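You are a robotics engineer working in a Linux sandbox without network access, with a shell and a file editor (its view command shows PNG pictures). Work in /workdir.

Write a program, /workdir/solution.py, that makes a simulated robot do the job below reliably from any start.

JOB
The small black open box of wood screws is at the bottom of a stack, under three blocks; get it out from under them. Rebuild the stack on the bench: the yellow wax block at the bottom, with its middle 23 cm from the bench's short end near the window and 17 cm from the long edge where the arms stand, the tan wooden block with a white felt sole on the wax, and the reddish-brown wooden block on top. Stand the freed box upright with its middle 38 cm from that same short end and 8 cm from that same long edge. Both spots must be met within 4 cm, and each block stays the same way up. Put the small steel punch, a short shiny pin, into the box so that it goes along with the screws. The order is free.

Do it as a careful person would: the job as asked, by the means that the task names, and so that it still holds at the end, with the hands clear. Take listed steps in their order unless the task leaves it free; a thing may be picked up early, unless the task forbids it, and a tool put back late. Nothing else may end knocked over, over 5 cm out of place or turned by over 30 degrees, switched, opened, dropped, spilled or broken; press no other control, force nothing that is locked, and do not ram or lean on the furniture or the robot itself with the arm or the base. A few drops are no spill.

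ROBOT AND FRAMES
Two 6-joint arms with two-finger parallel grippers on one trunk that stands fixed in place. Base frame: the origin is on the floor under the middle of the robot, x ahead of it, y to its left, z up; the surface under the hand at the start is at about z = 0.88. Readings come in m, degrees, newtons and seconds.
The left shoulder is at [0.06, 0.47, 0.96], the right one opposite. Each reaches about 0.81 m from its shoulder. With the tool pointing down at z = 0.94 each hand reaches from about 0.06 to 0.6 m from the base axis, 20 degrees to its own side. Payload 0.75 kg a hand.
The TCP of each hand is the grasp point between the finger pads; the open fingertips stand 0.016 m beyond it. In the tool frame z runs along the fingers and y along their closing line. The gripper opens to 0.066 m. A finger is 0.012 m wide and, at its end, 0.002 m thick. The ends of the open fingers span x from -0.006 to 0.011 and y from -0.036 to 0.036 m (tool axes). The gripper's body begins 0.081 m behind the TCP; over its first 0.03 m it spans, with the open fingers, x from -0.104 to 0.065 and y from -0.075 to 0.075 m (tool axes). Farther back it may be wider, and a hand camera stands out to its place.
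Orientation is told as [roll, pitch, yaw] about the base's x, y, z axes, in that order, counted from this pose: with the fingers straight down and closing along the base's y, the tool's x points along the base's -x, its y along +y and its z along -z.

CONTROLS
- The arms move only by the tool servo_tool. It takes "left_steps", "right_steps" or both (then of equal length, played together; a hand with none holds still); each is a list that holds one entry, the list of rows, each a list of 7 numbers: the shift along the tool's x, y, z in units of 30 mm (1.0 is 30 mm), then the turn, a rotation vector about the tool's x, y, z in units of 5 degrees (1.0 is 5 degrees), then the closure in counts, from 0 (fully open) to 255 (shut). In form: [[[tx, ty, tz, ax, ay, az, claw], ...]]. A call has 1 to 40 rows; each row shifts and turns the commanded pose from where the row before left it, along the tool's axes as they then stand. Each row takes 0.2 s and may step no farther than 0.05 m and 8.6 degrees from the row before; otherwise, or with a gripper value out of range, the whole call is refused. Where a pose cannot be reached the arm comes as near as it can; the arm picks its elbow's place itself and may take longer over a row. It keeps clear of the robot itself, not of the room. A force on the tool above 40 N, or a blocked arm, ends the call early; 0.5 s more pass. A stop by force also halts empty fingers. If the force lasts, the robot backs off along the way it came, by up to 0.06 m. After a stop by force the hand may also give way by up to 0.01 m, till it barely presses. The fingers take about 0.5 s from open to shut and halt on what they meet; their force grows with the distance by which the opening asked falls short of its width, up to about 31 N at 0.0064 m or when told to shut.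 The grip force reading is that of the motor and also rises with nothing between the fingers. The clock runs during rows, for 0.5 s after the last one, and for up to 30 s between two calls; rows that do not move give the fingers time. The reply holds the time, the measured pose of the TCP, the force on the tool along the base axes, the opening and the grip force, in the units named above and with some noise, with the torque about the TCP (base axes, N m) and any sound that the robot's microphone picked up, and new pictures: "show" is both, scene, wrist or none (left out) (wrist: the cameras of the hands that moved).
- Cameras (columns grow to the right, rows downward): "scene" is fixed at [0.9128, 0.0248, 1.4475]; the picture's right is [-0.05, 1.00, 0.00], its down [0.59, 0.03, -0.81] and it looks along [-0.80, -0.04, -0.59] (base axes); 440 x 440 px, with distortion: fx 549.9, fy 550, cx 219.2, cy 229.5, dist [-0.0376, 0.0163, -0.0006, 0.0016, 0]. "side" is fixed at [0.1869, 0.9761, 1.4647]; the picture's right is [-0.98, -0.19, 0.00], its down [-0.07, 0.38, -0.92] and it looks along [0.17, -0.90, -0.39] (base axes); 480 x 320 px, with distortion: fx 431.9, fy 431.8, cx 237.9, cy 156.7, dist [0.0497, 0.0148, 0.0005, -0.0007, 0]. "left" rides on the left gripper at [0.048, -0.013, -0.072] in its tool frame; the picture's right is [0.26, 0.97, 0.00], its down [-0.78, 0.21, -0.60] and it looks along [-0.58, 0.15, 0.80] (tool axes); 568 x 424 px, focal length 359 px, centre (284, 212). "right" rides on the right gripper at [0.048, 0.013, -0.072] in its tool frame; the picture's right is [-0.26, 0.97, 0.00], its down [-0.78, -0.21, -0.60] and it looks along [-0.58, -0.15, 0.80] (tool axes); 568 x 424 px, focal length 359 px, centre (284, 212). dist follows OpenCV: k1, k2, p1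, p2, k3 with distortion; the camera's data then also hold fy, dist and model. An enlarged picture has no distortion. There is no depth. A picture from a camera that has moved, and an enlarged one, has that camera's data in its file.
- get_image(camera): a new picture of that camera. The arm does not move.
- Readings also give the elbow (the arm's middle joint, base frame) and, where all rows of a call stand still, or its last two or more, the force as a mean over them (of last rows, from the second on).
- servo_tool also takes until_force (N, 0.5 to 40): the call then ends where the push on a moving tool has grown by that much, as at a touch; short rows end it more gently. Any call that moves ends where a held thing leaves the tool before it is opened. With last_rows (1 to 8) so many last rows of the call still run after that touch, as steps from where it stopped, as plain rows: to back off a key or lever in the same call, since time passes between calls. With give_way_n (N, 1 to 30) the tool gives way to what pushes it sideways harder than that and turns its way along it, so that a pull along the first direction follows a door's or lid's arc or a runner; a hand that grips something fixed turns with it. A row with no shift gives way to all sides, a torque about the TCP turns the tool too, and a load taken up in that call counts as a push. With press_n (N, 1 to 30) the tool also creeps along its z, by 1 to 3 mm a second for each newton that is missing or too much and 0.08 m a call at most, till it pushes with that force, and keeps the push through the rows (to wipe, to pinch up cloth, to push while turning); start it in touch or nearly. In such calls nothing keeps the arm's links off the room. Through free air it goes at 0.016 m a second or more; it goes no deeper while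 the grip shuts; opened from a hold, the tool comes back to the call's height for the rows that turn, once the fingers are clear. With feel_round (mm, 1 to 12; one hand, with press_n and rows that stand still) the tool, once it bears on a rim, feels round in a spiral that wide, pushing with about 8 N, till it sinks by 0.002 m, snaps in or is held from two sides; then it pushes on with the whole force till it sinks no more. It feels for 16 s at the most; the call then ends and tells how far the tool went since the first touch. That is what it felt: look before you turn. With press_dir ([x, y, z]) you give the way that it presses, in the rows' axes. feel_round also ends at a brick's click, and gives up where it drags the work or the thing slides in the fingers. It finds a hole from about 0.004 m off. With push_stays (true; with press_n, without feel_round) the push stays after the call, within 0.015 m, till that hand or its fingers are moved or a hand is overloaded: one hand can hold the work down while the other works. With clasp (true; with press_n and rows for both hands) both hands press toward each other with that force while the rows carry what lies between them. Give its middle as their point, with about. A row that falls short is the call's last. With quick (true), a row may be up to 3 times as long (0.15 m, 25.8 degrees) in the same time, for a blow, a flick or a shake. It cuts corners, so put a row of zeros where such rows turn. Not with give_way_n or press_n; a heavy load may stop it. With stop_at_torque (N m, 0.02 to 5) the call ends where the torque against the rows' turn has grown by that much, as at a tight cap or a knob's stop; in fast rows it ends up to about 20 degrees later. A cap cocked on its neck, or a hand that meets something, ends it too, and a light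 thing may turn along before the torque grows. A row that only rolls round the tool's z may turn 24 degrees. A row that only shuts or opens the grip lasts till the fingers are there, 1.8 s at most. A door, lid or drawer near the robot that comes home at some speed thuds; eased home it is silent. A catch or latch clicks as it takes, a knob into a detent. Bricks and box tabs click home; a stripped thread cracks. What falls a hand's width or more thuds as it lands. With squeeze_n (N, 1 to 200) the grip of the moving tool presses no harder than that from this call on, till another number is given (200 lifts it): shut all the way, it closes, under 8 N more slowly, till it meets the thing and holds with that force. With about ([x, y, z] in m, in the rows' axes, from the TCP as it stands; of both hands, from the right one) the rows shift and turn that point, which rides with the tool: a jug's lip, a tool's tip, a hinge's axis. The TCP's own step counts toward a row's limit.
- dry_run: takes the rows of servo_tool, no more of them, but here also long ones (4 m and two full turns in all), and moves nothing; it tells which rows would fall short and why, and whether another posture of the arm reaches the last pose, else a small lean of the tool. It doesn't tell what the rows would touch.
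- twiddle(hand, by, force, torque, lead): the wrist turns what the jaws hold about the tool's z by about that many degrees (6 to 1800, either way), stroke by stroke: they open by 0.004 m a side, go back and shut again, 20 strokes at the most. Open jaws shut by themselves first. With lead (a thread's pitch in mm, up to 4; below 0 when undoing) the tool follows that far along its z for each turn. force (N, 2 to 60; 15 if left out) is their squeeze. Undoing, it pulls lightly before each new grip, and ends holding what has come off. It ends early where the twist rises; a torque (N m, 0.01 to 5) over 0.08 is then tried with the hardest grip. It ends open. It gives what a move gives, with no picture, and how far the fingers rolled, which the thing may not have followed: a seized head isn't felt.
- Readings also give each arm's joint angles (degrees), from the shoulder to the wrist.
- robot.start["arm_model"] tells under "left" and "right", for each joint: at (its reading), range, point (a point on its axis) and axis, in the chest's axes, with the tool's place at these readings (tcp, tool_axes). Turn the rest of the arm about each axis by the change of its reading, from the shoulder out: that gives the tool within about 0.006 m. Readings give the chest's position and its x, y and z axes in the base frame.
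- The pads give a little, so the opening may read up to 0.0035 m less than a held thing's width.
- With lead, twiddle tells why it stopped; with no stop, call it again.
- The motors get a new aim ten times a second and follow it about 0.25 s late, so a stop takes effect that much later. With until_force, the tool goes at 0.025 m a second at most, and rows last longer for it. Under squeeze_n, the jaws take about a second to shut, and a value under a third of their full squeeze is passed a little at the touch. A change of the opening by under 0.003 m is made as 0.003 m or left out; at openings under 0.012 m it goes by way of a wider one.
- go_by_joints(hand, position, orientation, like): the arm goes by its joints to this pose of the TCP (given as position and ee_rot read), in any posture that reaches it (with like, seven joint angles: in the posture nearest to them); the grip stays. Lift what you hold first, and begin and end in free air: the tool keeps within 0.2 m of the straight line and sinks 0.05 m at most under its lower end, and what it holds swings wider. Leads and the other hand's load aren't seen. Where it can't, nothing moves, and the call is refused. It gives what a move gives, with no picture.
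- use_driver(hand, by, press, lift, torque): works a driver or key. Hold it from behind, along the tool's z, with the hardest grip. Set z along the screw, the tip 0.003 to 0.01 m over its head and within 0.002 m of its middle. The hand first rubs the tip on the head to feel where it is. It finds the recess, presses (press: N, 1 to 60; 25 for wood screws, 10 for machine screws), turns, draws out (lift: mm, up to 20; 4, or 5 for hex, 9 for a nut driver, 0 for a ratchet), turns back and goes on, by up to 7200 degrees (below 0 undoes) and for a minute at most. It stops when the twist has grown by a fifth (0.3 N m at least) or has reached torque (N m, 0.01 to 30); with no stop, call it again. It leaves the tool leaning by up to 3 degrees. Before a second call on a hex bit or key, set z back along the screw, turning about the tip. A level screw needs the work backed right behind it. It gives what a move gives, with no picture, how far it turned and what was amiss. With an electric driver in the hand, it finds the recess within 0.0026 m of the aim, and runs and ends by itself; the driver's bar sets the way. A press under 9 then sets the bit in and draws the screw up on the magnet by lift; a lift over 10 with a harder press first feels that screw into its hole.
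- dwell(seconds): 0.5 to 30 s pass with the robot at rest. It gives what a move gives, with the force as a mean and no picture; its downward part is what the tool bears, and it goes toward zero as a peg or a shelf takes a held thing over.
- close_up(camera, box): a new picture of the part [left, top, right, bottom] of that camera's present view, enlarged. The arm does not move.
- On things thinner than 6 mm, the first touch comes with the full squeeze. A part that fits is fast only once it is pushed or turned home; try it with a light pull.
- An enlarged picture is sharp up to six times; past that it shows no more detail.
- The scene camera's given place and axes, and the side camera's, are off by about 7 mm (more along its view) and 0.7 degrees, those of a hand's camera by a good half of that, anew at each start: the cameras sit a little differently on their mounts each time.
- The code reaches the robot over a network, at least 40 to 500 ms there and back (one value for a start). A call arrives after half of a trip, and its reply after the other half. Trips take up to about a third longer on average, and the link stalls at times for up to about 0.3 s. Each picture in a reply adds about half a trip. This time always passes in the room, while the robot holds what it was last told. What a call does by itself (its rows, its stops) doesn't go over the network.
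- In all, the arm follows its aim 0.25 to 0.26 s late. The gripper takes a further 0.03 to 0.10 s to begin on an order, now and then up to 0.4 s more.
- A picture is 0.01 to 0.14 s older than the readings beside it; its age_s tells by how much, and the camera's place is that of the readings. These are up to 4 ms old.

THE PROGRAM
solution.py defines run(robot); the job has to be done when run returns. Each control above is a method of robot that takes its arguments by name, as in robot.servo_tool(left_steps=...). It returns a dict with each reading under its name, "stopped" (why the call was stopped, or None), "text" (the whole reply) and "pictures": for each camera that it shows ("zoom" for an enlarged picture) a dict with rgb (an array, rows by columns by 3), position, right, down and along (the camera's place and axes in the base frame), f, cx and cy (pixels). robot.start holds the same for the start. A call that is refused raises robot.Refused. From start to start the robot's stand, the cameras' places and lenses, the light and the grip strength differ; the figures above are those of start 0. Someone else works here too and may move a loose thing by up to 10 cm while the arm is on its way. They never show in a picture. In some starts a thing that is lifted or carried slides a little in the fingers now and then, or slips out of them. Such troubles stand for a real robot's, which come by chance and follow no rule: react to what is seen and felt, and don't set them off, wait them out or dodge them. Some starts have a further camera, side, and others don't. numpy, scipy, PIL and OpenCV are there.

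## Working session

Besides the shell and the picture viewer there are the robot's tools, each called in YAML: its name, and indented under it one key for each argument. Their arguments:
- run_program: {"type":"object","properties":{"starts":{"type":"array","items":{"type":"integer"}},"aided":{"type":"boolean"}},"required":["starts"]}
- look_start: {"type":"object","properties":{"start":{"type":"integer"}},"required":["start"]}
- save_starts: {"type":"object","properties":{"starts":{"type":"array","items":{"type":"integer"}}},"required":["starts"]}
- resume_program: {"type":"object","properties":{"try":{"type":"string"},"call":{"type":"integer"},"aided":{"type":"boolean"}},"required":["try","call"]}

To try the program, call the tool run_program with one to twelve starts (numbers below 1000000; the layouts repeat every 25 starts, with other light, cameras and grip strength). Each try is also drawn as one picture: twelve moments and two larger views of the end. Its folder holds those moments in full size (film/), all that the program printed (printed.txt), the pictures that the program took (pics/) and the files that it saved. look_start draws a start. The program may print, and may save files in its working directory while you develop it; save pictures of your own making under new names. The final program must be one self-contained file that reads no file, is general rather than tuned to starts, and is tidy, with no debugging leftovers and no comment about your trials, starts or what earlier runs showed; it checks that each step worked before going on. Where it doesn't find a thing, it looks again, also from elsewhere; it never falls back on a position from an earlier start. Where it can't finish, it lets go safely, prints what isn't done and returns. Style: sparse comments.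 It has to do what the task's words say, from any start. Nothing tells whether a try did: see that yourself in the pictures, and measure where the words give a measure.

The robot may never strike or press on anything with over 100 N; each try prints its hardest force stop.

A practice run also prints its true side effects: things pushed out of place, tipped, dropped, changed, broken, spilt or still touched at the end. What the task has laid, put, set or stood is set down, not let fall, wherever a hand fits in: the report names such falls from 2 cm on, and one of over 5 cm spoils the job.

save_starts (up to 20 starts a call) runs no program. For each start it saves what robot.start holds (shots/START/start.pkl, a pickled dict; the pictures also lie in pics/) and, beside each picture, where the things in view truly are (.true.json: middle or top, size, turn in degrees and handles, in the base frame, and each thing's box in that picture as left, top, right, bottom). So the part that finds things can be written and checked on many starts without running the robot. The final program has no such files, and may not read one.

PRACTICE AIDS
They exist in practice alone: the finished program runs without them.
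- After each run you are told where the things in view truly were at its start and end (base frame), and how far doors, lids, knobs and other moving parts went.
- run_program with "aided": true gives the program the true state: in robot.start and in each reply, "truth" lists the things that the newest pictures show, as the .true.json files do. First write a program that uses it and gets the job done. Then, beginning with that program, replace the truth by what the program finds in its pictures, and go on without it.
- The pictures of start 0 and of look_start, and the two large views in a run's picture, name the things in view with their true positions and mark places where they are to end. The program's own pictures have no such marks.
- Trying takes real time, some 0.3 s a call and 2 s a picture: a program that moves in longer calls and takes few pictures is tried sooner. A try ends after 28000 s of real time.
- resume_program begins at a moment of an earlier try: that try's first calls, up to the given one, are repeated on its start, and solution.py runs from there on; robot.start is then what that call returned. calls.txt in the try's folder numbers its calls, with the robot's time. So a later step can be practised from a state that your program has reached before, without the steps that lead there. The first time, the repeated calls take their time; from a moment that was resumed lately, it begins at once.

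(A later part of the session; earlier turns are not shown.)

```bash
        grip = (block.axes.T @ (p - block.centre), block.axes.T @ R)
        if (self.align(hand, block, grip, 0.032, [0.005, 0.002, 0.007])
                and self.align(hand, block, grip, 0.0, [0.005, 0.004, 0.0025])
                and hand.grasp(block, block.size[1] + np.array([-0.005, 0.003]), 20)):
            return hand
        self.back_off(hand)
        return None

    def lay_block(self, hand, block, foot, yaw):
        """Carries the held block till the middle of its underside is at foot, and sets it down there."""
        for _ in range(4):
            offset, axes, _ = hand.hold
            lean = np.clip(np.degrees(np.arctan2(axes[0, 2], -axes[2, 2])), 0, 42)
            options = []
            for turn in range(0, 360, 10):
                R = leaning(yaw + turn, lean)
                p = np.r_[foot[:2] - (R @ offset)[:2], foot[2] - ((offset + block.underside() @ axes.T) @ R[2]).min()]
                options.append((abs(wrapped(turn, 180)) + angle(hand.axes.T @ R) / 10, hand, p, R))
            chosen = self.choose(block, options, hand.opening)
            if not chosen:
                raise Trouble(f"the {block.name} can't be brought to its place")
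            _, p, R = chosen
            self.travel(hand, p + 0.016 * UP, R)
            if hand.holds():
                hand.settle(p + 0.016 * UP, R, 0.003)
            if not hand.holds():
                return
            if self.track(hand, block):
                hand.note_load()
            if apart(block.centre, foot) < 0.005:
                break
        hand.touch_down(p, R)
        hand.holds()

    def restack(self, block, support):
        for _ in range(6):
            self.inspect(block)
            foot = np.r_[support.centre[:2], support.top] if support else self.spot(STACK_SPOT)
            if apart(block.centre, foot) < 0.012 and abs(block.top - block.size[2] - foot[2]) < 0.012:
                return
            hand = self.take_block(block)
            if hand:
                self.lay_block(hand, block, foot, support.yaw if support else self.bench_yaw + 90)
                self.back_off(hand)
        raise Trouble(f"the {block.name} won't stay in its place")

    # The box

    def carry_box(self, spot):
        box = self.box
        options = []
        for turn in (0, 180):
            for wall in (1, -1):
                for lean in (30, 34, 38, 22, 14):
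                    R = box.axes @ leaning(turn, lean)
                    p = box.centre + box.axes @ (rot_z(turn) @ [-0.005, wall * 0.0345, box.size[2] / 2 - 0.008])
                    there = np.r_[p[:2] + (spot - box.centre)[:2], p[2]]
                    for hand in (self.left, self.right):
                        if hand.reaches(there, R):
                            options.append((abs(lean - 30) + 100 * apart(p, hand.shoulder), hand, p, R))
        chosen = self.choose(box, options, 0.03)
        if not chosen:
            raise Trouble("the box stands where it can't be gripped")
        hand, p, R = chosen
        grip = (box.axes.T @ (p - box.centre), box.axes.T @ R)
        if not self.align(hand, box, grip, 0.04, [0.008, 0.004, 0.008]):
            return
        p, R = box.centre + box.axes @ grip[0], box.axes @ grip[1]
        hand.fingers(0.03)
        hand.go([(p, R)], 0.008)
        if hand.at[2] - p[2] < 0.012 and hand.settle(p, R, 0.0025) and hand.grasp(box, (0.001, 0.009), 200):
            there = np.r_[p[:2] + (spot - box.centre)[:2], p[2]]
            hand.settle(hand.in_reach(p + 0.016 * UP, R), R, 0.005)
            if hand.holds():
                hand.go([(there + 0.016 * UP, R)], 0.012)
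            if hand.holds():
                hand.settle(there + 0.016 * UP, R, 0.005)
            hand.lag = hand.bare_lag
            if hand.holds():
                hand.touch_down(there, R)
                hand.holds()
            box.centre[2], box.axes = BENCH_TOP + box.size[2] / 2, rot_z(box.yaw)
        self.back_off(hand, 0.03)

    def stand_box(self):
        for _ in range(6):
            self.inspect(self.box, self.left)
            if apart(self.box.centre, self.spot(BOX_SPOT)) < 0.014:
                return
            self.carry_box(self.spot(BOX_SPOT))
        raise Trouble("the box won't stay on its spot")

    def match_hands(self):
        """Has both hands look at the box, so that the left one shares the right one's measures of the bench."""
        self.inspect(self.box, self.right)
        seen = self.box.centre
        self.inspect(self.box, self.left)
        if apart(seen, self.box.centre) < 0.035:
            difference = (seen - self.box.centre) * [1, 1, 0]
            self.left.shift = self.left.shift + difference
            self.box.centre = self.box.centre + difference

    # The punch

    def punch_in_way(self):
        way = np.linspace(self.box.centre, self.spot(BOX_SPOT), 20)
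        ends = self.punch.corners()[:, None] - way
        return np.any(np.all(abs(ends @ self.box.axes)[..., :2] < self.box.size[:2] / 2 + 0.012, axis=2))

    def take_punch(self):
        punch, opening = self.punch, 0.022
        options = [(abs(lean - 12) + abs(wrapped(turn, 180)) + 1000 * abs(along) + 15 * (hand is self.right), hand,
                    punch.centre + punch.axes @ [along, 0, 0.012], punch.axes @ leaning(turn, lean))
                   for turn in (0, 180, 15, -15, 165, 195) for lean in (12, 2, 22, 32)
                   for along in (0, 0.012, -0.012) for hand in (self.left, self.right)]
        chosen = self.choose(punch, options, opening)
        if not chosen:
            raise Trouble("the punch lies where it can't be gripped")
        hand, p, R = chosen
        grip = (punch.axes.T @ (p - punch.centre), punch.axes.T @ R)
        clear = max(0.03, 0.01 - self.headroom(p + hand.outline(FULL_OPEN) @ R.T, 0.008, punch))
        if not self.align(hand, punch, grip, clear, [0.006, 0.003, 0.008]):
            return None
        hand.fingers(opening)
        hand.touch_down(punch.centre + punch.axes @ grip[0], punch.axes @ grip[1])
        if hand.grasp(punch, (0.002, 0.015), 20):
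            return hand
        self.back_off(hand, opening)
        return None

    def way_into_box(self, hand):
        """The pose on the box's floor that leaves the fingers and the punch the most room."""
        box, options = self.box, []
        points = np.vstack([hand.outline(0.01), hand.hold[0] + self.punch.underside() @ hand.hold[1].T])
        for turn in (0, 180, 12, -12, 168, 192, 25, -25):
            for lean in (4, 12, 20, 28, 34):
                R = leaning(turn, lean)
                inside = points @ R.T
                inside = inside[inside[:, 2] - inside[:, 2].min() < box.size[2] - 0.006]
                low, high = inside.min(0), inside.max(0)
                room = np.min(box.size[:2] - (high - low)[:2])
                p = box.centre + box.axes @ np.r_[-(low + high)[:2] / 2, 0.003 - box.size[2] / 2 - low[2]]
                if room > 0.006:
                    options.append((-2000 * room + angle(hand.axes.T @ box.axes @ R) / 5, hand, p, box.axes @ R))
        chosen = self.choose(box, options, 0.01)
        if not chosen:
            raise Trouble("the punch can't be brought into the box")
        return chosen[1:]

    def stow_punch(self):
        for _ in range(6):
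            self.inspect(self.punch, self.left)
            hand = self.take_punch()
            if not hand:
                continue
            p, R = self.way_into_box(hand)
            over = p + (self.box.size[2] + 0.014) * UP
            self.travel(hand, over, R)
            if hand.holds():
                hand.settle(over, R)
            if hand.holds():
                hand.go([(p + 0.02 * UP, R)], 0.008, learn=False)
                hand.touch_down(p, R)
            if hand.holds() and hand.at[2] - p[2] < 0.015:
                hand.go([(hand.at + 0.005 * UP, R)], learn=False)
                hand.release(hand.opening + 0.006)
                self.punch.centre = None
                self.rise(hand, 0.07)
                hand.fingers(FULL_OPEN)
                return
            self.back_off(hand, hand.opening + 0.006)
        raise Trouble("the punch won't go into the box")

    # The whole job

    def do(self):
        self.find_pile()
        self.find_corner()
        for block, support in ((self.wax, None), (self.tan, self.wax), (self.red, self.tan)):
            self.restack(block, support)
        self.to_do.remove("rebuild the stack")
        self.match_hands()
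        self.inspect(self.punch, self.left)
        if self.punch_in_way():
            self.stow_punch()
            self.to_do.remove("put the punch into the box")
        self.stand_box()
        if "put the punch into the box" in self.to_do:
            self.stow_punch()
            self.to_do.remove("put the punch into the box")
            self.stand_box()
        self.to_do.remove("stand the box on its spot")

    def clear_hands(self):
        hand = self.working
        if hand and hand.load:
            hand.touch_down(hand.at, hand.axes, 0.15)
            self.back_off(hand, hand.opening + 0.01)
        if hand:
            self.park(hand)


def run(robot):
    job = Job(robot)
    try:
        job.do()
    except (Trouble, robot.Refused) as trouble:
        print(f"Not done: {'; '.join(job.to_do)} ({trouble}).")
    job.clear_hands()
E
python - <<'E'
s=open('/workdir/src/d_things.py').read()
s=s.replace('''    def __init__(self, name, size, rounding, likeness, stands_out=1.0):''','''    def __init__(self, name, size, rounding, likeness, stands_out=1.0, trust=0.5):''')
s=s.replace('''        self.likeness, self.stands_out = likeness, stands_out
''','''        self.likeness, self.stands_out, self.trust = likeness, stands_out, trust
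''')
s=s.replace("self.centre, self.axes = None, np.eye(3)","self.centre, self.axes, self.seen = None, np.eye(3), False")
s=s.replace("return np.degrees(np.arctan2(self.axes[1, 0], self.axes[0, 0]))","return bearing(self.axes[:, 0])")
s=s.replace('''    def guesses(''','''    def underside(self):
        return np.array([[x, y, -1] for x in np.linspace(-1, 1, 5) for y in (-1, 0, 1)]) * self.size / 2

    def guesses(''')
s=s.replace('''    def fit(self, view, centre, axes, spread):''','''    def best_fit(self, view, guesses):
        fits = [self.fit(view, centre, axes) for score, centre, axes in guesses if score > 0.4]
        fits = [fit for fit in fits if fit[2] > 0.6 and fit[3] > 0.55]
        return max(fits, key=lambda fit: fit[3])[:2] if fits else None

    def fit(self, view, centre, axes):''')
s=s.replace("robust_step(errors, x, spread / 3, reach / 4)","robust_step(errors, x, np.repeat([0.0017, 0.02], 3), reach / 4)")
s=s.replace("super().__init__(name, size, 0.0, grey, 0.3)","super().__init__(name, size, 0.0, grey, 0.3, 0.35)")
open('/workdir/src/d_things.py','w').write(s)
s=open('/workdir/src/f_job.py').read()
s=s.replace("0.0005, reddish)","0.0005, reddish, trust=0.25)")
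open('/workdir/src/f_job.py','w').write(s)
E
cat > src/z_record.py <<'E'


class _Recorder:
    def __init__(self, robot):
        self._r, self.log, self.t = robot, [], 0
        self.start, self.Refused = robot.start, robot.Refused
        self.truth = {t["name"]: t for t in robot.start.get("truth", [])}

    def __getattr__(self, name):
        f = getattr(self._r, name)

        def call(**k):
            try:
                r = f(**k)
            except self.Refused as e:
                self.log.append((name, k, {"refused": str(e)}))
                print("   [refused]", name, e)
                raise
            self.log.append((name, k, r))
            self.t = r.get("time", self.t)
            self.truth.update({t["name"]: t for t in r.get("truth", [])})
            extra = [l for l in r.get("text", "").split("\n") if not l.startswith(("left_", "right_", "time", "chest")) and "allow a turn" not in l]
            if name in ("servo_tool", "go_by_joints", "dwell") and (extra or r.get("stopped")):
                print("   !![%d t=%s]" % (len(self.log), r.get("time")), r.get("stopped"), [e[:200] for e in extra])
            return r
        return call


_NAMES = {"wax block": "beeswax block", "tan block": "waxing block", "reddish-brown block": "cherry block", "box": "box of wood screws", "punch": "centre punch"}
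_mm = lambda v: "(" + " ".join("%.0f" % (1000 * x) for x in v) + ")"


def _wrap(cls, name, after=None, before=False):
    f = getattr(cls, name)

    def g(self, *a, **k):
        things = [x.name for x in a if isinstance(x, Block)][:1]
        if before:
            print("%d t=%.0f > %s %s" % (len(REC.log), REC.t, name, *(things or [""])))
        r = f(self, *a, **k)
        if after:
            print("%d   %s %s %s" % (len(REC.log), name, *(things or [""]), after(self, r, *a, **k)))
        return r
    setattr(cls, name, g)


def _track(job, r, hand, thing, view=None):
    t = REC.truth.get(_NAMES[thing.name])
    s = "%s %s %s yaw %.0f q %s tw %s" % (hand.side[0], "ok" if r else "FAIL", _mm(thing.centre), thing.yaw, _Q.get("q"), np.round(np.degrees(rotvec(hand.twist)), 1))
    if hand.load is thing:
        s += " tilt %.0f" % np.degrees(np.arccos(min(1, thing.axes[2, 2])))
    if t:
        s += " err %s %.0f tilt %s" % (_mm(thing.centre - t["centre"]), wrapped(thing.yaw - t["yaw"], 90), t["tilt"])
    return s


_Q = {}
_fit, _best, _spot, _border, _look = Block.fit, Block.best_fit, Pin.spot, find_border, Hand.look
VIEWS = []


def _fit2(self, *a):
    r = _fit(self, *a)
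    _Q["f"].append((round(float(r[3]), 2), round(float(r[2]), 2)))
    return r


def _best2(self, view, guesses):
    _Q["f"] = []
    r = _best(self, view, guesses)
    _Q["q"] = "%.2f %s" % (guesses[0][0], max(_Q["f"], default=None))
    return r


def _spot2(self, *a):
    r = _spot(self, *a)
    _Q["q"] = "%.2f" % r[0]
    return r


def find_border(*a):
    r = _border(*a)
    print(len(REC.log), "  border %.2f" % r[0], _mm(r[1]), r[2])
    return r


def _look2(self):
    v = _look(self)
    VIEWS.append((len(REC.log), self.side, v.tool, self.mount, self.opening, dict(REC.truth)))
    return v


Block.fit, Block.best_fit, Pin.spot, Hand.look = _fit2, _best2, _spot2, _look2
_wrap(Job, "track", _track)
_wrap(Job, "scan", lambda j, r, h, t, *a: "%s %s" % (r, _Q.get("q")))
_wrap(Job, "align", lambda j, r, h, t, g, height, w: "%s h=%.3f at %s lean %.0f" % (r, height, _mm(h.at), np.degrees(np.arccos(-h.axes[2, 2]))))
_wrap(Hand, "grasp", lambda h, r, *a: "%s %.1f at %s" % (r, h.opening * 1000, _mm(h.at)))
_wrap(Hand, "touch_down", lambda h, r, p, *a: "%s %s open %.1f" % (r, _mm(h.at - p), h.opening * 1000))
_wrap(Hand, "swing", lambda h, r, *a: "%s %s" % (r, _mm(h.at)))
_wrap(Job, "match_hands", lambda j, r: _mm(j.left.shift))
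for _n in ("restack", "search", "stand_box", "stow_punch", "clear_hands", "find_corner"):
    _wrap(Job, _n, before=True)
_run = run


def run(robot):
    import pickle
    global REC
    REC = _Recorder(robot)
    try:
        _run(REC)
    finally:
        print("END calls %d t=%.0f" % (len(REC.log), REC.t))
        pickle.dump((robot.start, REC.log), open("log.pkl", "wb"))
        pickle.dump(VIEWS, open("views.pkl", "wb"))
E
cat > mk.sh <<'E'
#!/bin/sh
cd /workdir
if [ "$1" = final ]; then cat src/[a-y]_*.py > solution.py; else cat src/[a-z]_*.py > solution.py; fi
python -m py_compile solution.py && wc -l solution.py
E
chmod +x mk.sh; ./mk.sh; cd dev; python - <<'E'
from common import *
st=pickle.load(open('../shots/0/start.pkl','rb'))
J=S.Job(types.SimpleNamespace(start=st))
for h,hd in((J.left,-10),(J.right,90),(J.right,0),(J.left,-120)):
    R=S.leaning(hd,35); p=np.array([.42,0.0,1.0]); q=h.posture(p,R); f=h.forward(q); print(h.side,q,(f[0]-p)*1000,S.angle(f[1].T@R),h.reaches(p,R),'fwd',np.cross(S.UP,R[:,1]),S.bearing(R[:,1])+90, np.degrees(np.arctan2(R.T[0,2],-R.T[2,2])))
E
```

```text
1175 solution.py
left [  61.24   33.11   59.8   -29.25   66.4  -121.85] [-0.01  0.02 -0.  ] 0.0003702836756119878 True fwd [ 0.98 -0.17  0.  ] -10.0 35.0
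right [ 44.63  31.3   62.85  27.43  62.5  126.81] [-0. -0. -0.] 2.6529083026755035e-07 True fwd [-0.  1.  0.] 90.0 35.0
right [  62.42   37.61   51.94  -31.81   74.97 -113.45] [-0. -0. -0.] 4.3293050421731205e-06 True fwd [ 1.  0. -0.] 0.0 35.0
left [ 41.6   47.54  33.82  34.24  90.5  104.38] [-0.  0. -0.] 0.0006129785966854241 True fwd [-0.5  -0.87  0.  ] 240.00000000000003 35.0
```

```bash
cd /workdir && ls && cat mk.sh && wc -l src/*.py && cat src/a_head.py src/b_arm.py
```

```text
__pycache__
dev
mk.sh
pics
runs
shots
solution.py
src
start0
#!/bin/sh
cd /workdir
if [ "$1" = final ]; then cat src/[a-y]_*.py > solution.py; else cat src/[a-z]_*.py > solution.py; fi
python -m py_compile solution.py && wc -l solution.py
   60 src/a_head.py
  102 src/b_arm.py
  106 src/c_sight.py
  234 src/d_things.py
  114 src/e_hand.py
  444 src/f_job.py
  115 src/z_record.py
 1175 total
"""Frees the box of screws, rebuilds the stack of blocks, stands the box on its spot and puts the punch in it."""
import cv2
import numpy as np
from scipy.spatial.transform import Rotation

UP = np.array([0.0, 0.0, 1.0])
DOWNWARD = np.diag([-1.0, 1.0, -1.0])
FULL_OPEN = 0.066
BENCH_TOP = 0.88
# From the bench's long edge by the arms, and from its short end by the window on the robot's right.
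STACK_SPOT = (0.17, 0.23)
BOX_SPOT = (0.08, 0.38)


class Trouble(Exception):
    pass


def rod(v):
    return cv2.Rodrigues(np.asarray(v, float))[0]


def rotvec(R):
    return Rotation.from_matrix(R).as_rotvec()


def rot_z(degrees):
    return rod(UP * np.radians(degrees))


def angle(R):
    return np.degrees(np.linalg.norm(rotvec(R)))


def bearing(v):
    return np.degrees(np.arctan2(v[1], v[0]))


def wrapped(degrees, period=360):
    return (degrees + period / 2) % period - period / 2


def unit(v):
    return v / np.linalg.norm(v, axis=-1, keepdims=True)


def apart(a, b):
    return np.linalg.norm(a[:2] - b[:2])


def leaning(heading, lean):
    """Tool axes with the fingers leaning toward the heading and the camera on the leading side."""
    return rot_z(heading) @ rod([0, -np.radians(lean), 0]) @ DOWNWARD @ rot_z(180)


def line(start, end, step):
    """The poses on the straight way from one pose to another."""
    turn = start[1].T @ end[1]
    n = int(max(1, np.ceil(np.linalg.norm(end[0] - start[0]) / step), np.ceil(angle(turn) / 6)))
    return [(start[0] + (end[0] - start[0]) * k / n, start[1] @ rod(rotvec(turn) * k / n)) for k in range(1, n + 1)]


class Arm:
    """One arm in the coordinates of its readings, moved with the friction play of its joints made up for."""

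    JOINTS = [0, 1, 3, 4, 5, 6]
    PLAY = np.array([0.13, 1.1, 0.45, 0.2, 0.25, 0.25])
    SAG = np.array([0.05, -1.1, -0.35, 0.0, 0.0, 0.0])
    FINE = np.array([0.04, 0.08, 0.1, 0.1, 0.1, 0.1])
    REACH = 0.597

    def __init__(self, robot, side):
        self.robot, self.side = robot, side
        model, chest = robot.start["arm_model"][side], np.array(robot.start["chest position"])
        self.joint_axes = unit(np.array(model["axis"])[self.JOINTS])
        self.joint_points = np.array(model["point"])[self.JOINTS] + chest
        self.zero = np.array(model["at"])[self.JOINTS]
        self.limits = np.array(model["range"])[self.JOINTS]
        self.tcp0 = np.array(model["tcp"]) + chest
        self.axes0 = Rotation.from_matrix(np.array(model["tool_axes"]).T).as_matrix()
        self.shoulder = self.joint_points[1]
        self.hand_length = np.linalg.norm(self.tcp0 - self.joint_points[4])
        self.claw = 0
        # How far the command has to lie from each joint to turn it down, and up.
        self.lag = np.array([self.SAG - self.PLAY, self.SAG + self.PLAY])
        self.read(robot.start)
        self.aim = (self.p, self.R)

    def read(self, reply):
        self.p = np.array(reply[self.side + "_position"])
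        self.R = Rotation.from_euler("xyz", reply[self.side + "_ee_rot"], degrees=True).as_matrix() @ DOWNWARD
        self.q = np.array(reply[self.side + "_joint angles"])[self.JOINTS]
        self.opening = reply[self.side + "_opening"]

    def forward(self, q):
        R, t, axes, points = np.eye(3), np.zeros(3), [], []
        for axis, point, turned in zip(self.joint_axes, self.joint_points, np.radians(q - self.zero)):
            axes.append(R @ axis)
            points.append(R @ point + t)
            turn = rod(axis * turned)
            t, R = R @ (point - turn @ point) + t, R @ turn
        p = R @ self.tcp0 + t
        return p, R @ self.axes0, np.c_[np.cross(axes, p - np.array(points)), axes].T

    def inverse(self, p, R, q):
        for _ in range(25):
            at, axes, J = self.forward(q)
            error = np.r_[p - at, rotvec(R @ axes.T)]
            if np.abs(error).max() < 3e-5:
                break
            q = q + np.clip(np.degrees(np.linalg.solve(J.T @ J + 1e-6 * np.eye(6), J.T @ error)), -15, 15)
        return q

    def to_wrist(self, p, R):
        return p - self.hand_length * R[:, 2] - self.shoulder

    def posture(self, p, R):
        """The joint angles that reach a pose with the elbow up."""
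        q = np.array([bearing(self.to_wrist(p, R)) * self.joint_axes[0, 2], 20, 70, 0, 80, 0])
        q[5] = bearing(self.forward(q)[1].T @ R[:, 0]) * (self.joint_axes[5] @ self.axes0[:, 2])
        return wrapped(self.inverse(p, R, q))

    def allows(self, q, margin):
        return np.all((q > self.limits[:, 0] + margin) & (q < self.limits[:, 1] - margin))

    def play(self, rows, **options):
        """Runs the rows; tells whether they all ran."""
        for first in range(0, len(rows), 40):
            reply = self.robot.servo_tool(**{self.side + "_steps": [rows[first:first + 40]]}, **options)
            self.read(reply)
            if reply["stopped"] or "out of reach" in reply["text"]:
                self.aim = (self.p, self.R)
                return False
        return True

    def follow(self, poses, learn):
        q = self.inverse(self.p, self.R, self.q)
        low, high = self.lag
        side = np.clip(2 * (self.inverse(*self.aim, q) - q - low) / (high - low) - 1, -1, 1)
        rows, run = [], np.zeros(6)
        for pose in poses:
            ahead = self.inverse(*pose, q)
            side = np.clip(side + 2 * (ahead - q) / self.FINE, -1, 1)
            run = np.where((ahead - q) * run > 0, run, 0) + ahead - q
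            q = ahead
            for p, R in line(self.aim, self.forward(q + low + (high - low) * (side + 1) / 2)[:2], 0.045):
                rows.append([*(self.aim[1].T @ (p - self.aim[0]) / 0.03),
                             *(np.degrees(rotvec(self.aim[1].T @ R)) / 5), self.claw])
                self.aim = (p, R)
        if not self.play(rows + [[0] * 6 + [self.claw]]):
            return False
        if learn:
            miss = np.clip(q - self.inverse(self.p, self.R, q), -1.5, 1.5)
            low, high = low + 0.8 * miss * (run < -self.FINE), high + 0.8 * miss * (run > self.FINE)
            half = np.clip((high - low) / 2, 0.5 * self.PLAY, 1.5 * self.PLAY)
            self.lag = (low + high) / 2 + np.array([-half, half])
        return True

    def fingers(self, width, **options):
        self.claw = int(round(255 * np.clip(1 - width / FULL_OPEN, 0, 1)))
        self.play([[0] * 6 + [self.claw]] * 3, **options)
        return self.opening
```

```bash
cd /workdir && cat src/c_sight.py src/d_things.py
```

```text
# A finger's outline in the tool frame, with y counted outward from its pad.
FINGER = np.array([[9.6, 0, 15.6], [-0.2, 0, 15.6], [-18.5, 5.1, -35], [9.6, 2.1, 15.6], [17.8, 19.9, -25]]) / 1000
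KNUCKLE = np.array([[30, 3, -48], [30, 40, -48], [-10, 40, -55], [-10, 3, -55]]) / 1000
FINGER_EDGES = [(0, 1, np.linspace(0.15, 0.85, 8)), (1, 2, np.linspace(0.03, 1, 20)), (3, 4, np.linspace(0.05, 0.75, 20))]


def both_fingers(points, opening):
    return np.array([points * [1, side, 1] + [0, side * opening / 2, 0] for side in (1, -1)])


def sample(image, uv):
    flat = np.asarray(uv, np.float32).reshape(-1, uv.shape[-2], 2)
    values = cv2.remap(image, flat[..., 0], flat[..., 1], cv2.INTER_LINEAR, borderMode=cv2.BORDER_REPLICATE)
    return values.reshape(uv.shape[:-1] + image.shape[2:])


def tints(colour):
    """How much lighter, redder and yellower than the bench's wood, in logs."""
    red, green, blue = np.moveaxis(np.log(np.maximum(colour, 0.01)), -1, 0)
    return green, red - green, green - blue


def robust_step(errors, x, spread, noise):
    """One reweighted Gauss-Newton step on errors(x), with x held to zero by its spread."""
    now = errors(x)
    J = np.array([(errors(x + 0.01 * d) - now) / 0.01 for d in np.diag(spread)]).T
    weight = 1 / (noise ** 2 + now ** 2)
    normal = J.T @ (J * weight[:, None]) + np.eye(len(x))
    return x - spread * np.linalg.solve(normal, J.T @ (weight * now) + x / spread)


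class View:
    """A hand camera's picture with its colours told in parts of the bench wood's."""

    def __init__(self, picture, tool, mount, opening):
        self.tool = tool
        self.position, self.axes = tool[0] + tool[1] @ mount[0], tool[1] @ mount[1]
        self.K = np.array([[picture["f"], 0, picture["cx"] - 0.5], [0, picture["f"], picture["cy"] - 0.5], [0, 0, 1]])
        self.rgb = cv2.GaussianBlur(picture["rgb"].astype(np.float32), (0, 0), 0.8)
        self.free = np.zeros(self.rgb.shape[:2], np.uint8)
        self.free[3:-3, 3:-3] = 1
        for a, b, c, e, d in self.project(both_fingers(FINGER, opening) @ tool[1].T + tool[0]):
            self.hide(np.array([a, b, b + 900 * unit(c - b), e + 900 * unit(d - e), e]), 4)
        for outline in self.project(both_fingers(KNUCKLE, opening) @ tool[1].T + tool[0]):
            self.hide(outline, 4)
        red, green, blue = self.rgb.transpose(2, 0, 1)
        wooden = (self.free > 0) & (red > 90) & (red > green) & (green > 1.2 * blue)
        self.colour = (self.rgb + 12) / (np.median(self.rgb[wooden if wooden.any() else self.free > 0], axis=0) + 12)

    def project(self, points):
        seen = (points - self.position) @ self.axes @ self.K.T
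        return seen[..., :2] / np.maximum(seen[..., 2:], 0.01)

    def on_level(self, uv, z):
        rays = np.concatenate([uv, np.ones_like(uv[..., :1])], -1) @ np.linalg.inv(self.K).T @ self.axes.T
        return self.position + rays * (z - self.position[2]) / np.minimum(rays[..., 2:], -0.01)

    def hide(self, outline, margin):
        outline = np.int32(np.round(outline))
        cv2.fillPoly(self.free, [outline], 0)
        cv2.polylines(self.free, [outline], True, 0, 2 * margin)

    def shows(self, points):
        return sample(self.free, self.project(points)) > 0

    def flatten(self, image, middle, yaw, size, step):
        """The image as seen from straight above on the level of middle, and a map back to the room."""
        along, across = rot_z(yaw)[:, :2].T * step
        plane = np.c_[along, across, middle - (size - 1) / 2 * (along + across)]
        H = self.K @ self.axes.T @ (plane - np.outer(self.position, [0, 0, 1]))
        return cv2.warpPerspective(image, H, (size, size), flags=cv2.INTER_LINEAR | cv2.WARP_INVERSE_MAP), plane


def measure_mount(picture, mount, opening):
    """Shifts the camera's mount till the fingers' outlines fit; also tells how well they do."""
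    view = View(picture, (np.zeros(3), np.eye(3)), mount, opening)
    light = np.sqrt(view.rgb[..., 0])
    spread = np.array([0.004] * 3 + [0.005] * 3)

    def outlines(x):
        view.position, view.axes = mount[0] + x[:3], rod(x[3:]) @ mount[1]
        spots, normals = [], []
        for uv in view.project(both_fingers(FINGER, opening)):
            for a, b, parts in FINGER_EDGES:
                normal = unit((uv[b] - uv[a])[::-1] * [1, -1])
                spots.append(uv[a] + np.outer(parts, uv[b] - uv[a]))
                normals.append(np.tile(normal * np.sign(normal @ (uv[a] - uv.mean(0))), (len(parts), 1)))
        return np.vstack(spots), np.vstack(normals)

    x = np.zeros(6)
    for reach in (45, 35, 25, 16, 10, 6, 4, 4):
        spots, normals = outlines(x)
        offsets = np.arange(-reach, reach + 0.1, 0.25)
        profile = sample(light, spots[:, None] + offsets[:, None] * normals[:, None])
        rise = profile[:, 8:] - profile[:, :-8]
        edges = spots + offsets[4:-4][rise.argmax(1), None] * normals
        good = rise.max(1) > 1

        def errors(y):
            at, outward = outlines(y)
            return ((edges - at) * outward).sum(1)[good]
        for _ in range(3):
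            x = robust_step(errors, x, spread, reach / 8)
    return (mount[0] + x[:3], rod(x[3:]) @ mount[1]), np.sum(np.abs(errors(x)) < 1) / len(good)


CORNERS = np.array([[x, y, z] for z in (1, -1) for x, y in ((1, 1), (-1, 1), (-1, -1), (1, -1))])
CONTRASTS = np.float32([[0, 2, 0], [1, -2, 1.5], [0, 0, -1.5]])


def ramp(value, zero, one):
    return np.clip((value - zero) / (one - zero), 0, 1)


def shifted(image, rows, columns):
    return cv2.warpAffine(image, np.float32([[1, 0, -columns], [0, 1, -rows]]), image.shape[::-1])


class Block:
    """A rounded cuboid, found by its colour and its outline."""

    def __init__(self, name, size, rounding, likeness, stands_out=1.0, trust=0.5):
        self.name, self.size, self.rounding = name, np.array(size), rounding
        self.likeness, self.stands_out, self.trust = likeness, stands_out, trust
        self.face = self.size[:2]
        self.centre, self.axes, self.seen = None, np.eye(3), False

    @property
    def yaw(self):
        return bearing(self.axes[:, 0])

    @property
    def top(self):
        return self.centre[2] + self.size[2] / 2

    def corners(self):
        return self.centre + CORNERS * self.size / 2 @ self.axes.T

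    def underside(self):
        return np.array([[x, y, -1] for x in np.linspace(-1, 1, 5) for y in (-1, 0, 1)]) * self.size / 2

    def guesses(self, view, around, radius, tops, yaws, count):
        """The level poses at which the top face best matches the picture."""
        step = 0.001 if radius < 0.05 else 0.0018
        size = int((2 * radius + self.face[0] + 0.02) / step)
        length, width = np.round(self.face / step).astype(int)
        layers = np.dstack([view.colour @ CONTRASTS, self.likeness(view.colour)])
        within = np.hypot(*(np.indices((size, size)) - (size - 1) / 2)) * step < radius
        found = []
        for top in tops:
            for yaw in yaws:
                middle = np.r_[around[:2], top - self.rounding]
                flat, plane = view.flatten(layers, middle, yaw, size, step)
                free = np.float32(view.flatten(view.free, middle, yaw, size, step)[0])
                sides = []
                for axis, span, gap in ((0, length, self.face[1]), (1, width, self.face[0])):
                    def along(image, n):
                        return cv2.blur(image, (1, n) if axis else (n, 1))
                    rise = along(cv2.Sobel(flat[..., :3], -1, axis, 1 - axis), 7) / 4
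                    edge = np.sqrt(np.einsum("ijk,ijk->ij", rise, rise))
                    edge = along(np.where(cv2.erode(free, None) > 0, edge / (edge + 0.06), 0.3), span - 4)
                    edge = cv2.dilate(edge, np.ones((1, 3) if axis else (3, 1)))
                    sides += [shifted(edge, *np.roll([way * gap / 2 / step, 0], axis)) for way in (1, -1)]
                (inside, seen), (wide, wide_seen) = [
                    [cv2.boxFilter(layer, -1, (length + more, width + more), normalize=False)
                     for layer in (flat[..., 3] * free, free)] for more in (0, 10)]
                ring = (wide - inside) / (wide_seen - seen + 1)
                score = np.prod(sides, 0) ** 0.25 * inside / (seen + 1) * (1 - self.stands_out * ring)
                score *= within * ramp(seen / length / width, 0.3, 0.8)
                row, column = np.unravel_index(score.argmax(), score.shape)
                centre = plane @ [column, row, 1]
                found.append((score.max(), np.r_[centre[:2], top - self.size[2] / 2], rot_z(yaw)))
        best = []
        for guess in sorted(found, key=lambda g: -g[0]):
            if len(best) < count and all(np.linalg.norm(guess[1] - other[1]) > 0.004 for other in best):
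                best.append(guess)
        return best

    def lines(self, eye):
        """The straight parts of the outline seen from eye, as (start, end, outward), in the thing's own axes."""
        corners = CORNERS * (self.size / 2 - self.rounding)
        sight = unit(corners - eye)
        frame = Rotation.align_vectors([UP], [unit(-eye)])[0].apply(sight)
        hull = corners[cv2.convexHull(np.float32(frame[:, :2] / frame[:, 2:]), returnPoints=False).ravel()]
        for start, end in zip(hull, np.roll(hull, 1, 0)):
            outward = unit(np.cross(end - start, start - eye))
            outward *= np.sign(outward @ start)
            yield start + self.rounding * outward, end + self.rounding * outward, outward

    def response(self, profile):
        """How strong an edge lies at each place of the profiles, and how much it looks like this thing's own."""
        strength = np.linalg.norm((np.roll(profile, -4, 1) - np.roll(profile, 4, 1)) @ CONTRASTS, axis=2)
        like = self.likeness(profile)
        inner, outer = np.maximum(np.roll(like, 12, 1), 0.9 * np.roll(like, 36, 1)), np.roll(like, -12, 1)
        return strength, (0.1 + 0.9 * inner) * (1 - 0.9 * self.stands_out * outer)

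    def best_fit(self, view, guesses):
        fits = [self.fit(view, centre, axes) for score, centre, axes in guesses if score > 0.4]
        fits = [fit for fit in fits if fit[2] > 0.6 and fit[3] > 0.55]
        return max(fits, key=lambda fit: fit[3])[:2] if fits else None

    def fit(self, view, centre, axes):
        """Moves a pose till the outline lies on the picture's edges; also tells how much of it is seen and matched."""
        def posed(x):
            return centre + x[:3], rod(x[3:]) @ axes

        def pixels(x, points):
            at, turned = posed(x)
            return view.project(at + points @ turned.T)

        x = np.zeros(6)
        for reach in (9, 7, 5, 4, 3, 2.5, 2.5):
            at, turned = posed(x)
            offsets = np.arange(-reach - 9, reach + 9.1, 0.25)
            parts = []
            for start, end, outward in self.lines((view.position - at) @ turned):
                a, b, beyond = pixels(x, np.array([start, end, start + 0.002 * outward]))
                n = int(min(np.linalg.norm(b - a) / 3, 120))
                if n < 5:
                    continue
                normal = unit((b - a)[::-1] * [1, -1])
                normal *= np.sign(normal @ (beyond - a))
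                points = np.linspace(start, end, n + 2)[1:-1]
                spots = pixels(x, points)
                profile = sample(view.colour, spots[:, None] + offsets[:, None] * normal)
                free = sample(view.free, spots) > 0
                parts.append((points, spots, np.tile(normal, (n, 1)), cv2.blur(profile, (1, 5)), free))
            if not parts:
                return centre, axes, 0.0, 0.0
            points, spots, normals, profile, free = (np.concatenate(p) for p in zip(*parts))
            strength, own = self.response(profile)
            peak = (strength >= np.roll(strength, 1, 1)) & (strength > np.roll(strength, -1, 1)) & (abs(offsets) <= reach)
            worth = peak * own * strength / (strength + 0.05) * np.exp(-(offsets / reach) ** 2)
            edges = spots + offsets[worth.argmax(1), None] * normals
            good = free & (worth.max(1) > 0.12)

            def errors(y):
                return ((edges - pixels(y, points)) * normals).sum(1)[good]
            for _ in range(2):
                x = robust_step(errors, x, np.repeat([0.0017, 0.02], 3), reach / 4)
        match = np.sum(worth.max(1)[good] * np.exp(-(errors(x) / 1.2) ** 2)) / max(free.sum(), 1)
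        return *posed(x), free.mean(), match


def waxy(colour):
    light, red, yellow = tints(colour)
    return ramp(yellow - 1.3 * red, 0.1, 0.22) * ramp(light, -1.2, -0.7)


def tan(colour):
    light, red, yellow = tints(colour)
    return (1 - waxy(colour)) * ramp(red, 0.17, 0.1) * ramp(light, -1.0, -0.55)


def reddish(colour):
    light, red, yellow = tints(colour)
    return ramp(red - 0.4 * yellow, 0.07, 0.17) * ramp(light, -1.7, -1.2)


def grey(colour):
    light, red, yellow = tints(colour)
    return np.maximum(ramp(yellow, -0.15, -0.3) * ramp(light, 0.0, -0.2), ramp(light, -1.0, -1.4))


class Box(Block):
    """The open box, found by its dark inside and the light line of its rim."""

    def __init__(self, name, size, rim):
        super().__init__(name, size, 0.0, grey, 0.3, 0.35)
        self.face = np.array(rim)

    def lines(self, eye):
        rim = CORNERS[:4] * np.r_[self.face, self.size[2]] / 2
        for start, end in zip(rim, np.roll(rim, 1, 0)):
            trim = 0.005 * unit(end - start)
            yield start + trim, end - trim, unit((start + end) * [1, 1, 0])

    def response(self, profile):
        light = profile[..., 1:].mean(2)
        rise = np.maximum(np.roll(light, -4, 1) - np.roll(light, 4, 1), 0)
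        return rise / 3, 0.1 + 0.9 * np.roll(grey(profile), 14, 1)


class Pin(Block):
    """The punch, found as a short steel-grey stripe with wood all round it."""

    def __init__(self, name, size):
        super().__init__(name, size, 0.0, None)

    def spot(self, view, around, radius, yaws):
        step = 0.001
        size = int((2 * radius + 0.08) / step)
        red, _, blue = view.colour.transpose(2, 0, 1)
        woodiness = np.clip(2 * red - blue, 0, 1) * ramp(blue / red, 2, 1.3)
        layers = np.dstack([woodiness, ramp(blue, 0.45, 0.75), np.float32(view.free)])
        within = np.hypot(*(np.indices((size, size)) - (size - 1) / 2)) * step < radius
        best = (0.0, None, None)
        for yaw in yaws:
            flat, plane = view.flatten(layers, around, yaw, size, step)
            wood, bright, free = cv2.split(cv2.blur(flat, (15, 3)))
            sides = np.minimum(shifted(wood, 9, 0), shifted(wood, -9, 0))
            stripe = np.maximum(sides - wood, 0) * bright * (cv2.erode(free, np.ones((19, 1))) > 0.9)
            thirds = np.array([shifted(stripe, 0, k) for k in (-15, 0, 15)])
            beyond = np.maximum(shifted(stripe, 0, 33), shifted(stripe, 0, -33))
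            score = within * ((thirds.min(0) + thirds.mean(0)) / 2 - 0.7 * beyond)
            row, column = np.unravel_index(score.argmax(), score.shape)
            if score.max() > best[0]:
                best = (score.max(), plane @ [column, row, 1], rot_z(yaw))
        return best


def borders(view, middle, yaw, radius):
    """Seen from above: how well the next 6 cm of each place match the bench's long edge, and its short end."""
    step = 0.0015
    size = int((2 * radius + 0.14) / step)
    light, red, yellow = tints(view.colour)
    wood = ramp(light, -0.6, -0.35) * ramp(red, 0.18, 0.1) * ramp(yellow, -0.5, -0.35)
    flat, plane = view.flatten(np.dstack([view.colour[..., :2].mean(2), wood]), middle, yaw, size, step)
    free = cv2.erode(view.flatten(view.free, middle, yaw, size, step)[0], np.ones((7, 7)))
    maps = []
    for turn in (np.asarray, np.transpose):
        light, wood = (cv2.blur(np.ascontiguousarray(turn(flat[..., k])), (1, 7)) for k in (0, 1))
        jump = np.minimum(*[shifted(light, 0, k) - shifted(light, 0, -k) for k in (1.5, 4)])
        match = np.where(turn(free), ramp(jump, 0.02, 0.09) * (0.9 + 0.1 * jump) * shifted(wood, 0, 6), 0)
        maps.append(turn(shifted(cv2.blur(np.float32(match), (1, 40)), 23, 0)))
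    within = np.hypot(*(np.indices((size, size)) - (size - 1) / 2)) * step < radius
    return maps[0] * within, maps[1] * within, plane


def find_border(view, middle, radius, yaws, corner):
    """The best match for the bench's corner, or for its long edge alone, as (score, point, yaw)."""
    found = []
    for yaw in yaws:
        long_edge, short_end, plane = borders(view, middle, yaw, radius)
        score = np.sqrt(abs(long_edge * short_end)) if corner else long_edge
        row, column = np.unravel_index(score.argmax(), score.shape)
        found.append((score.max(), plane @ [column, row, 1], yaw))
    return max(found, key=lambda match: match[0])
```

```bash
cd /workdir && cat src/e_hand.py src/z_record.py
```

```text
class Hand(Arm):
    """An arm with its camera, in the room's coordinates: its readings put right by what it has seen."""

    def __init__(self, robot, side, heading, lean):
        super().__init__(robot, side)
        self.watching = leaning(heading, lean)
        self.twist, self.shift = np.eye(3), np.zeros(3)
        picture = robot.start["pictures"][side]
        axes = np.array([picture["right"], picture["down"], picture["along"]]).T
        self.told_mount = (self.R.T @ (picture["position"] - self.p), self.R.T @ axes)
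        self.mount, self.mount_fit = measure_mount(picture, self.told_mount, self.opening)
        self.load, self.bare_lag = None, self.lag

    @property
    def at(self):
        return self.p + self.shift

    @property
    def axes(self):
        return self.twist @ self.R

    def as_read(self, p, R):
        return p - self.shift, self.twist.T @ R

    def look(self):
        picture = self.robot.get_image(camera=self.side)["pictures"][self.side]
        if self.mount_fit < 0.7 and self.opening > 0.06:
            self.mount, self.mount_fit = max((self.mount, self.mount_fit), measure_mount(
                picture, self.told_mount, self.opening), key=lambda measured: measured[1])
        return View(picture, (self.at, self.axes), self.mount, self.opening)

    def stretch(self, p, R):
        return np.linalg.norm(self.to_wrist(*self.as_read(p, R)))

    def reaches(self, p, R):
        return self.stretch(p, R) < self.REACH - 0.002 and self.allows(self.posture(*self.as_read(p, R)), 5)

    def glides(self, poses):
        """Whether the arm gets through these poses without running into a joint's end."""
        q = self.q
        for pose in poses:
            q = self.inverse(*self.as_read(*pose), q)
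            if not self.allows(q, 1):
                return False
        return True

    def in_reach(self, p, R, back=None):
        """The place itself, or else the nearest one within reach that lies back from it."""
        back = unit((self.shoulder - p) * [1, 1, 0]) if back is None else back
        return next((p + d * back for d in np.arange(0, 0.4, 0.001) if self.stretch(p + d * back, R) < self.REACH), p)

    def go(self, poses, step=0.02, learn=True):
        ends = [(self.p, self.R)] + [self.as_read(*pose) for pose in poses]
        return self.follow([pose for a, b in zip(ends, ends[1:]) for pose in line(a, b, step)], learn)

    def settle(self, p, R, within=0.0015):
        for _ in range(3):
            if np.linalg.norm(self.at - p) < within and angle(self.axes.T @ R) < 2:
                break
            if not self.go([(p, R)], 0.01):
                return False
        return True

    def swing(self, p, R):
        p, R = self.as_read(p, R)
        orientation = Rotation.from_matrix(R @ DOWNWARD.T).as_euler("xyz", degrees=True)
        reply = self.robot.go_by_joints(hand=self.side, position=list(p), orientation=list(orientation),
                                        like=list(np.insert(self.posture(p, R), 2, 0.0)))
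        self.read(reply)
        self.aim = (self.p, self.R) if reply["stopped"] else (p, R)
        return not reply["stopped"]

    def touch_down(self, p, R, beyond=0.02):
        """Lowers the hand through p till it stalls, then takes the push off; tells whether it met something."""
        for height in np.arange(min(self.at[2] - p[2] - 0.004, 0.006), -beyond, -0.004):
            before = self.at[2]
            if not self.go([(p + height * UP, R)], 0.006, learn=False):
                return True
            if self.at[2] - p[2] - height > 0.007 and before - self.at[2] < 0.0015:
                self.go([(self.at, self.axes)], learn=False)
                return True
        return False

    def outline(self, opening):
        """Points all over the underside of the fingers, the gripper's body and the camera, in the tool frame."""
        fingers = [[x, y, 0.016 - depth] for depth in np.linspace(0, 0.072, 13)
                   for x in (-0.006 - 0.3 * depth, 0.011 + 0.3 * depth) for y in (0, 0.003 + 0.44 * depth)]
        body = [[x, y, -0.081] for x in np.linspace(-0.104, 0.065, 8) for y in np.linspace(-0.075, 0.075, 7)]
        camera = [[x, y, z] for x, z in ((0.035, -0.06), (0.065, -0.055)) for y in (-0.035, 0, 0.035)]
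        return np.vstack([*both_fingers(np.array(fingers), opening), body, camera])

    def grasp(self, thing, width, squeeze):
        """Shuts the fingers on a thing; tells whether they stopped at about its width."""
        self.fingers(0, squeeze_n=squeeze)
        if width[0] < self.opening < width[1]:
            self.load, self.bare_lag = thing, self.lag
            self.note_load()
        return self.load is not None

    def note_load(self):
        self.hold = (self.axes.T @ (self.load.centre - self.at), self.axes.T @ self.load.axes, self.opening)

    def holds(self):
        """Whether the load is still in the fingers; its place follows the hand."""
        self.load.centre, self.load.axes = self.at + self.axes @ self.hold[0], self.axes @ self.hold[1]
        return self.opening > max(0.001, self.hold[2] - 0.008)

    def release(self, width):
        self.fingers(width)
        if self.load:
            self.lag = self.bare_lag
        self.load = None


class _Recorder:
    def __init__(self, robot):
        self._r, self.log, self.t = robot, [], 0
        self.start, self.Refused = robot.start, robot.Refused
        self.truth = {t["name"]: t for t in robot.start.get("truth", [])}

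    def __getattr__(self, name):
        f = getattr(self._r, name)

        def call(**k):
            try:
                r = f(**k)
            except self.Refused as e:
                self.log.append((name, k, {"refused": str(e)}))
                print("   [refused]", name, e)
                raise
            self.log.append((name, k, r))
            self.t = r.get("time", self.t)
            self.truth.update({t["name"]: t for t in r.get("truth", [])})
            extra = [l for l in r.get("text", "").split("\n") if not l.startswith(("left_", "right_", "time", "chest")) and "allow a turn" not in l]
            if name in ("servo_tool", "go_by_joints", "dwell") and (extra or r.get("stopped")):
                print("   !![%d t=%s]" % (len(self.log), r.get("time")), r.get("stopped"), [e[:200] for e in extra])
            return r
        return call


_NAMES = {"wax block": "beeswax block", "tan block": "waxing block", "reddish-brown block": "cherry block", "box": "box of wood screws", "punch": "centre punch"}
_mm = lambda v: "(" + " ".join("%.0f" % (1000 * x) for x in v) + ")"


def _wrap(cls, name, after=None, before=False):
    f = getattr(cls, name)

    def g(self, *a, **k):
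        things = [x.name for x in a if isinstance(x, Block)][:1]
        if before:
            print("%d t=%.0f > %s %s" % (len(REC.log), REC.t, name, *(things or [""])))
        r = f(self, *a, **k)
        if after:
            print("%d   %s %s %s" % (len(REC.log), name, *(things or [""]), after(self, r, *a, **k)))
        return r
    setattr(cls, name, g)


def _track(job, r, hand, thing, view=None):
    t = REC.truth.get(_NAMES[thing.name])
    s = "%s %s %s yaw %.0f q %s tw %s" % (hand.side[0], "ok" if r else "FAIL", _mm(thing.centre), thing.yaw, _Q.get("q"), np.round(np.degrees(rotvec(hand.twist)), 1))
    if hand.load is thing:
        s += " tilt %.0f" % np.degrees(np.arccos(min(1, thing.axes[2, 2])))
    if t:
        s += " err %s %.0f tilt %s" % (_mm(thing.centre - t["centre"]), wrapped(thing.yaw - t["yaw"], 90), t["tilt"])
    return s


_Q = {}
_fit, _best, _spot, _border, _look = Block.fit, Block.best_fit, Pin.spot, find_border, Hand.look
VIEWS = []


def _fit2(self, *a):
    r = _fit(self, *a)
    _Q["f"].append((round(float(r[3]), 2), round(float(r[2]), 2)))
    return r


def _best2(self, view, guesses):
    _Q["f"] = []
    r = _best(self, view, guesses)
    _Q["q"] = "%.2f %s" % (guesses[0][0], max(_Q["f"], default=None))
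    return r


def _spot2(self, *a):
    r = _spot(self, *a)
    _Q["q"] = "%.2f" % r[0]
    return r


def find_border(*a):
    r = _border(*a)
    print(len(REC.log), "  border %.2f" % r[0], _mm(r[1]), r[2])
    return r


def _look2(self):
    v = _look(self)
    VIEWS.append((len(REC.log), self.side, v.tool, self.mount, self.opening, dict(REC.truth)))
    return v


Block.fit, Block.best_fit, Pin.spot, Hand.look = _fit2, _best2, _spot2, _look2
_wrap(Job, "track", _track)
_wrap(Job, "scan", lambda j, r, h, t, *a: "%s %s" % (r, _Q.get("q")))
_wrap(Job, "align", lambda j, r, h, t, g, height, w: "%s h=%.3f at %s lean %.0f" % (r, height, _mm(h.at), np.degrees(np.arccos(-h.axes[2, 2]))))
_wrap(Hand, "grasp", lambda h, r, *a: "%s %.1f at %s" % (r, h.opening * 1000, _mm(h.at)))
_wrap(Hand, "touch_down", lambda h, r, p, *a: "%s %s open %.1f" % (r, _mm(h.at - p), h.opening * 1000))
_wrap(Hand, "swing", lambda h, r, *a: "%s %s" % (r, _mm(h.at)))
_wrap(Job, "match_hands", lambda j, r: _mm(j.left.shift))
for _n in ("restack", "search", "stand_box", "stow_punch", "clear_hands", "find_corner"):
    _wrap(Job, _n, before=True)
_run = run


def run(robot):
    import pickle
    global REC
    REC = _Recorder(robot)
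    try:
        _run(REC)
    finally:
        print("END calls %d t=%.0f" % (len(REC.log), REC.t))
        pickle.dump((robot.start, REC.log), open("log.pkl", "wb"))
        pickle.dump(VIEWS, open("views.pkl", "wb"))
```

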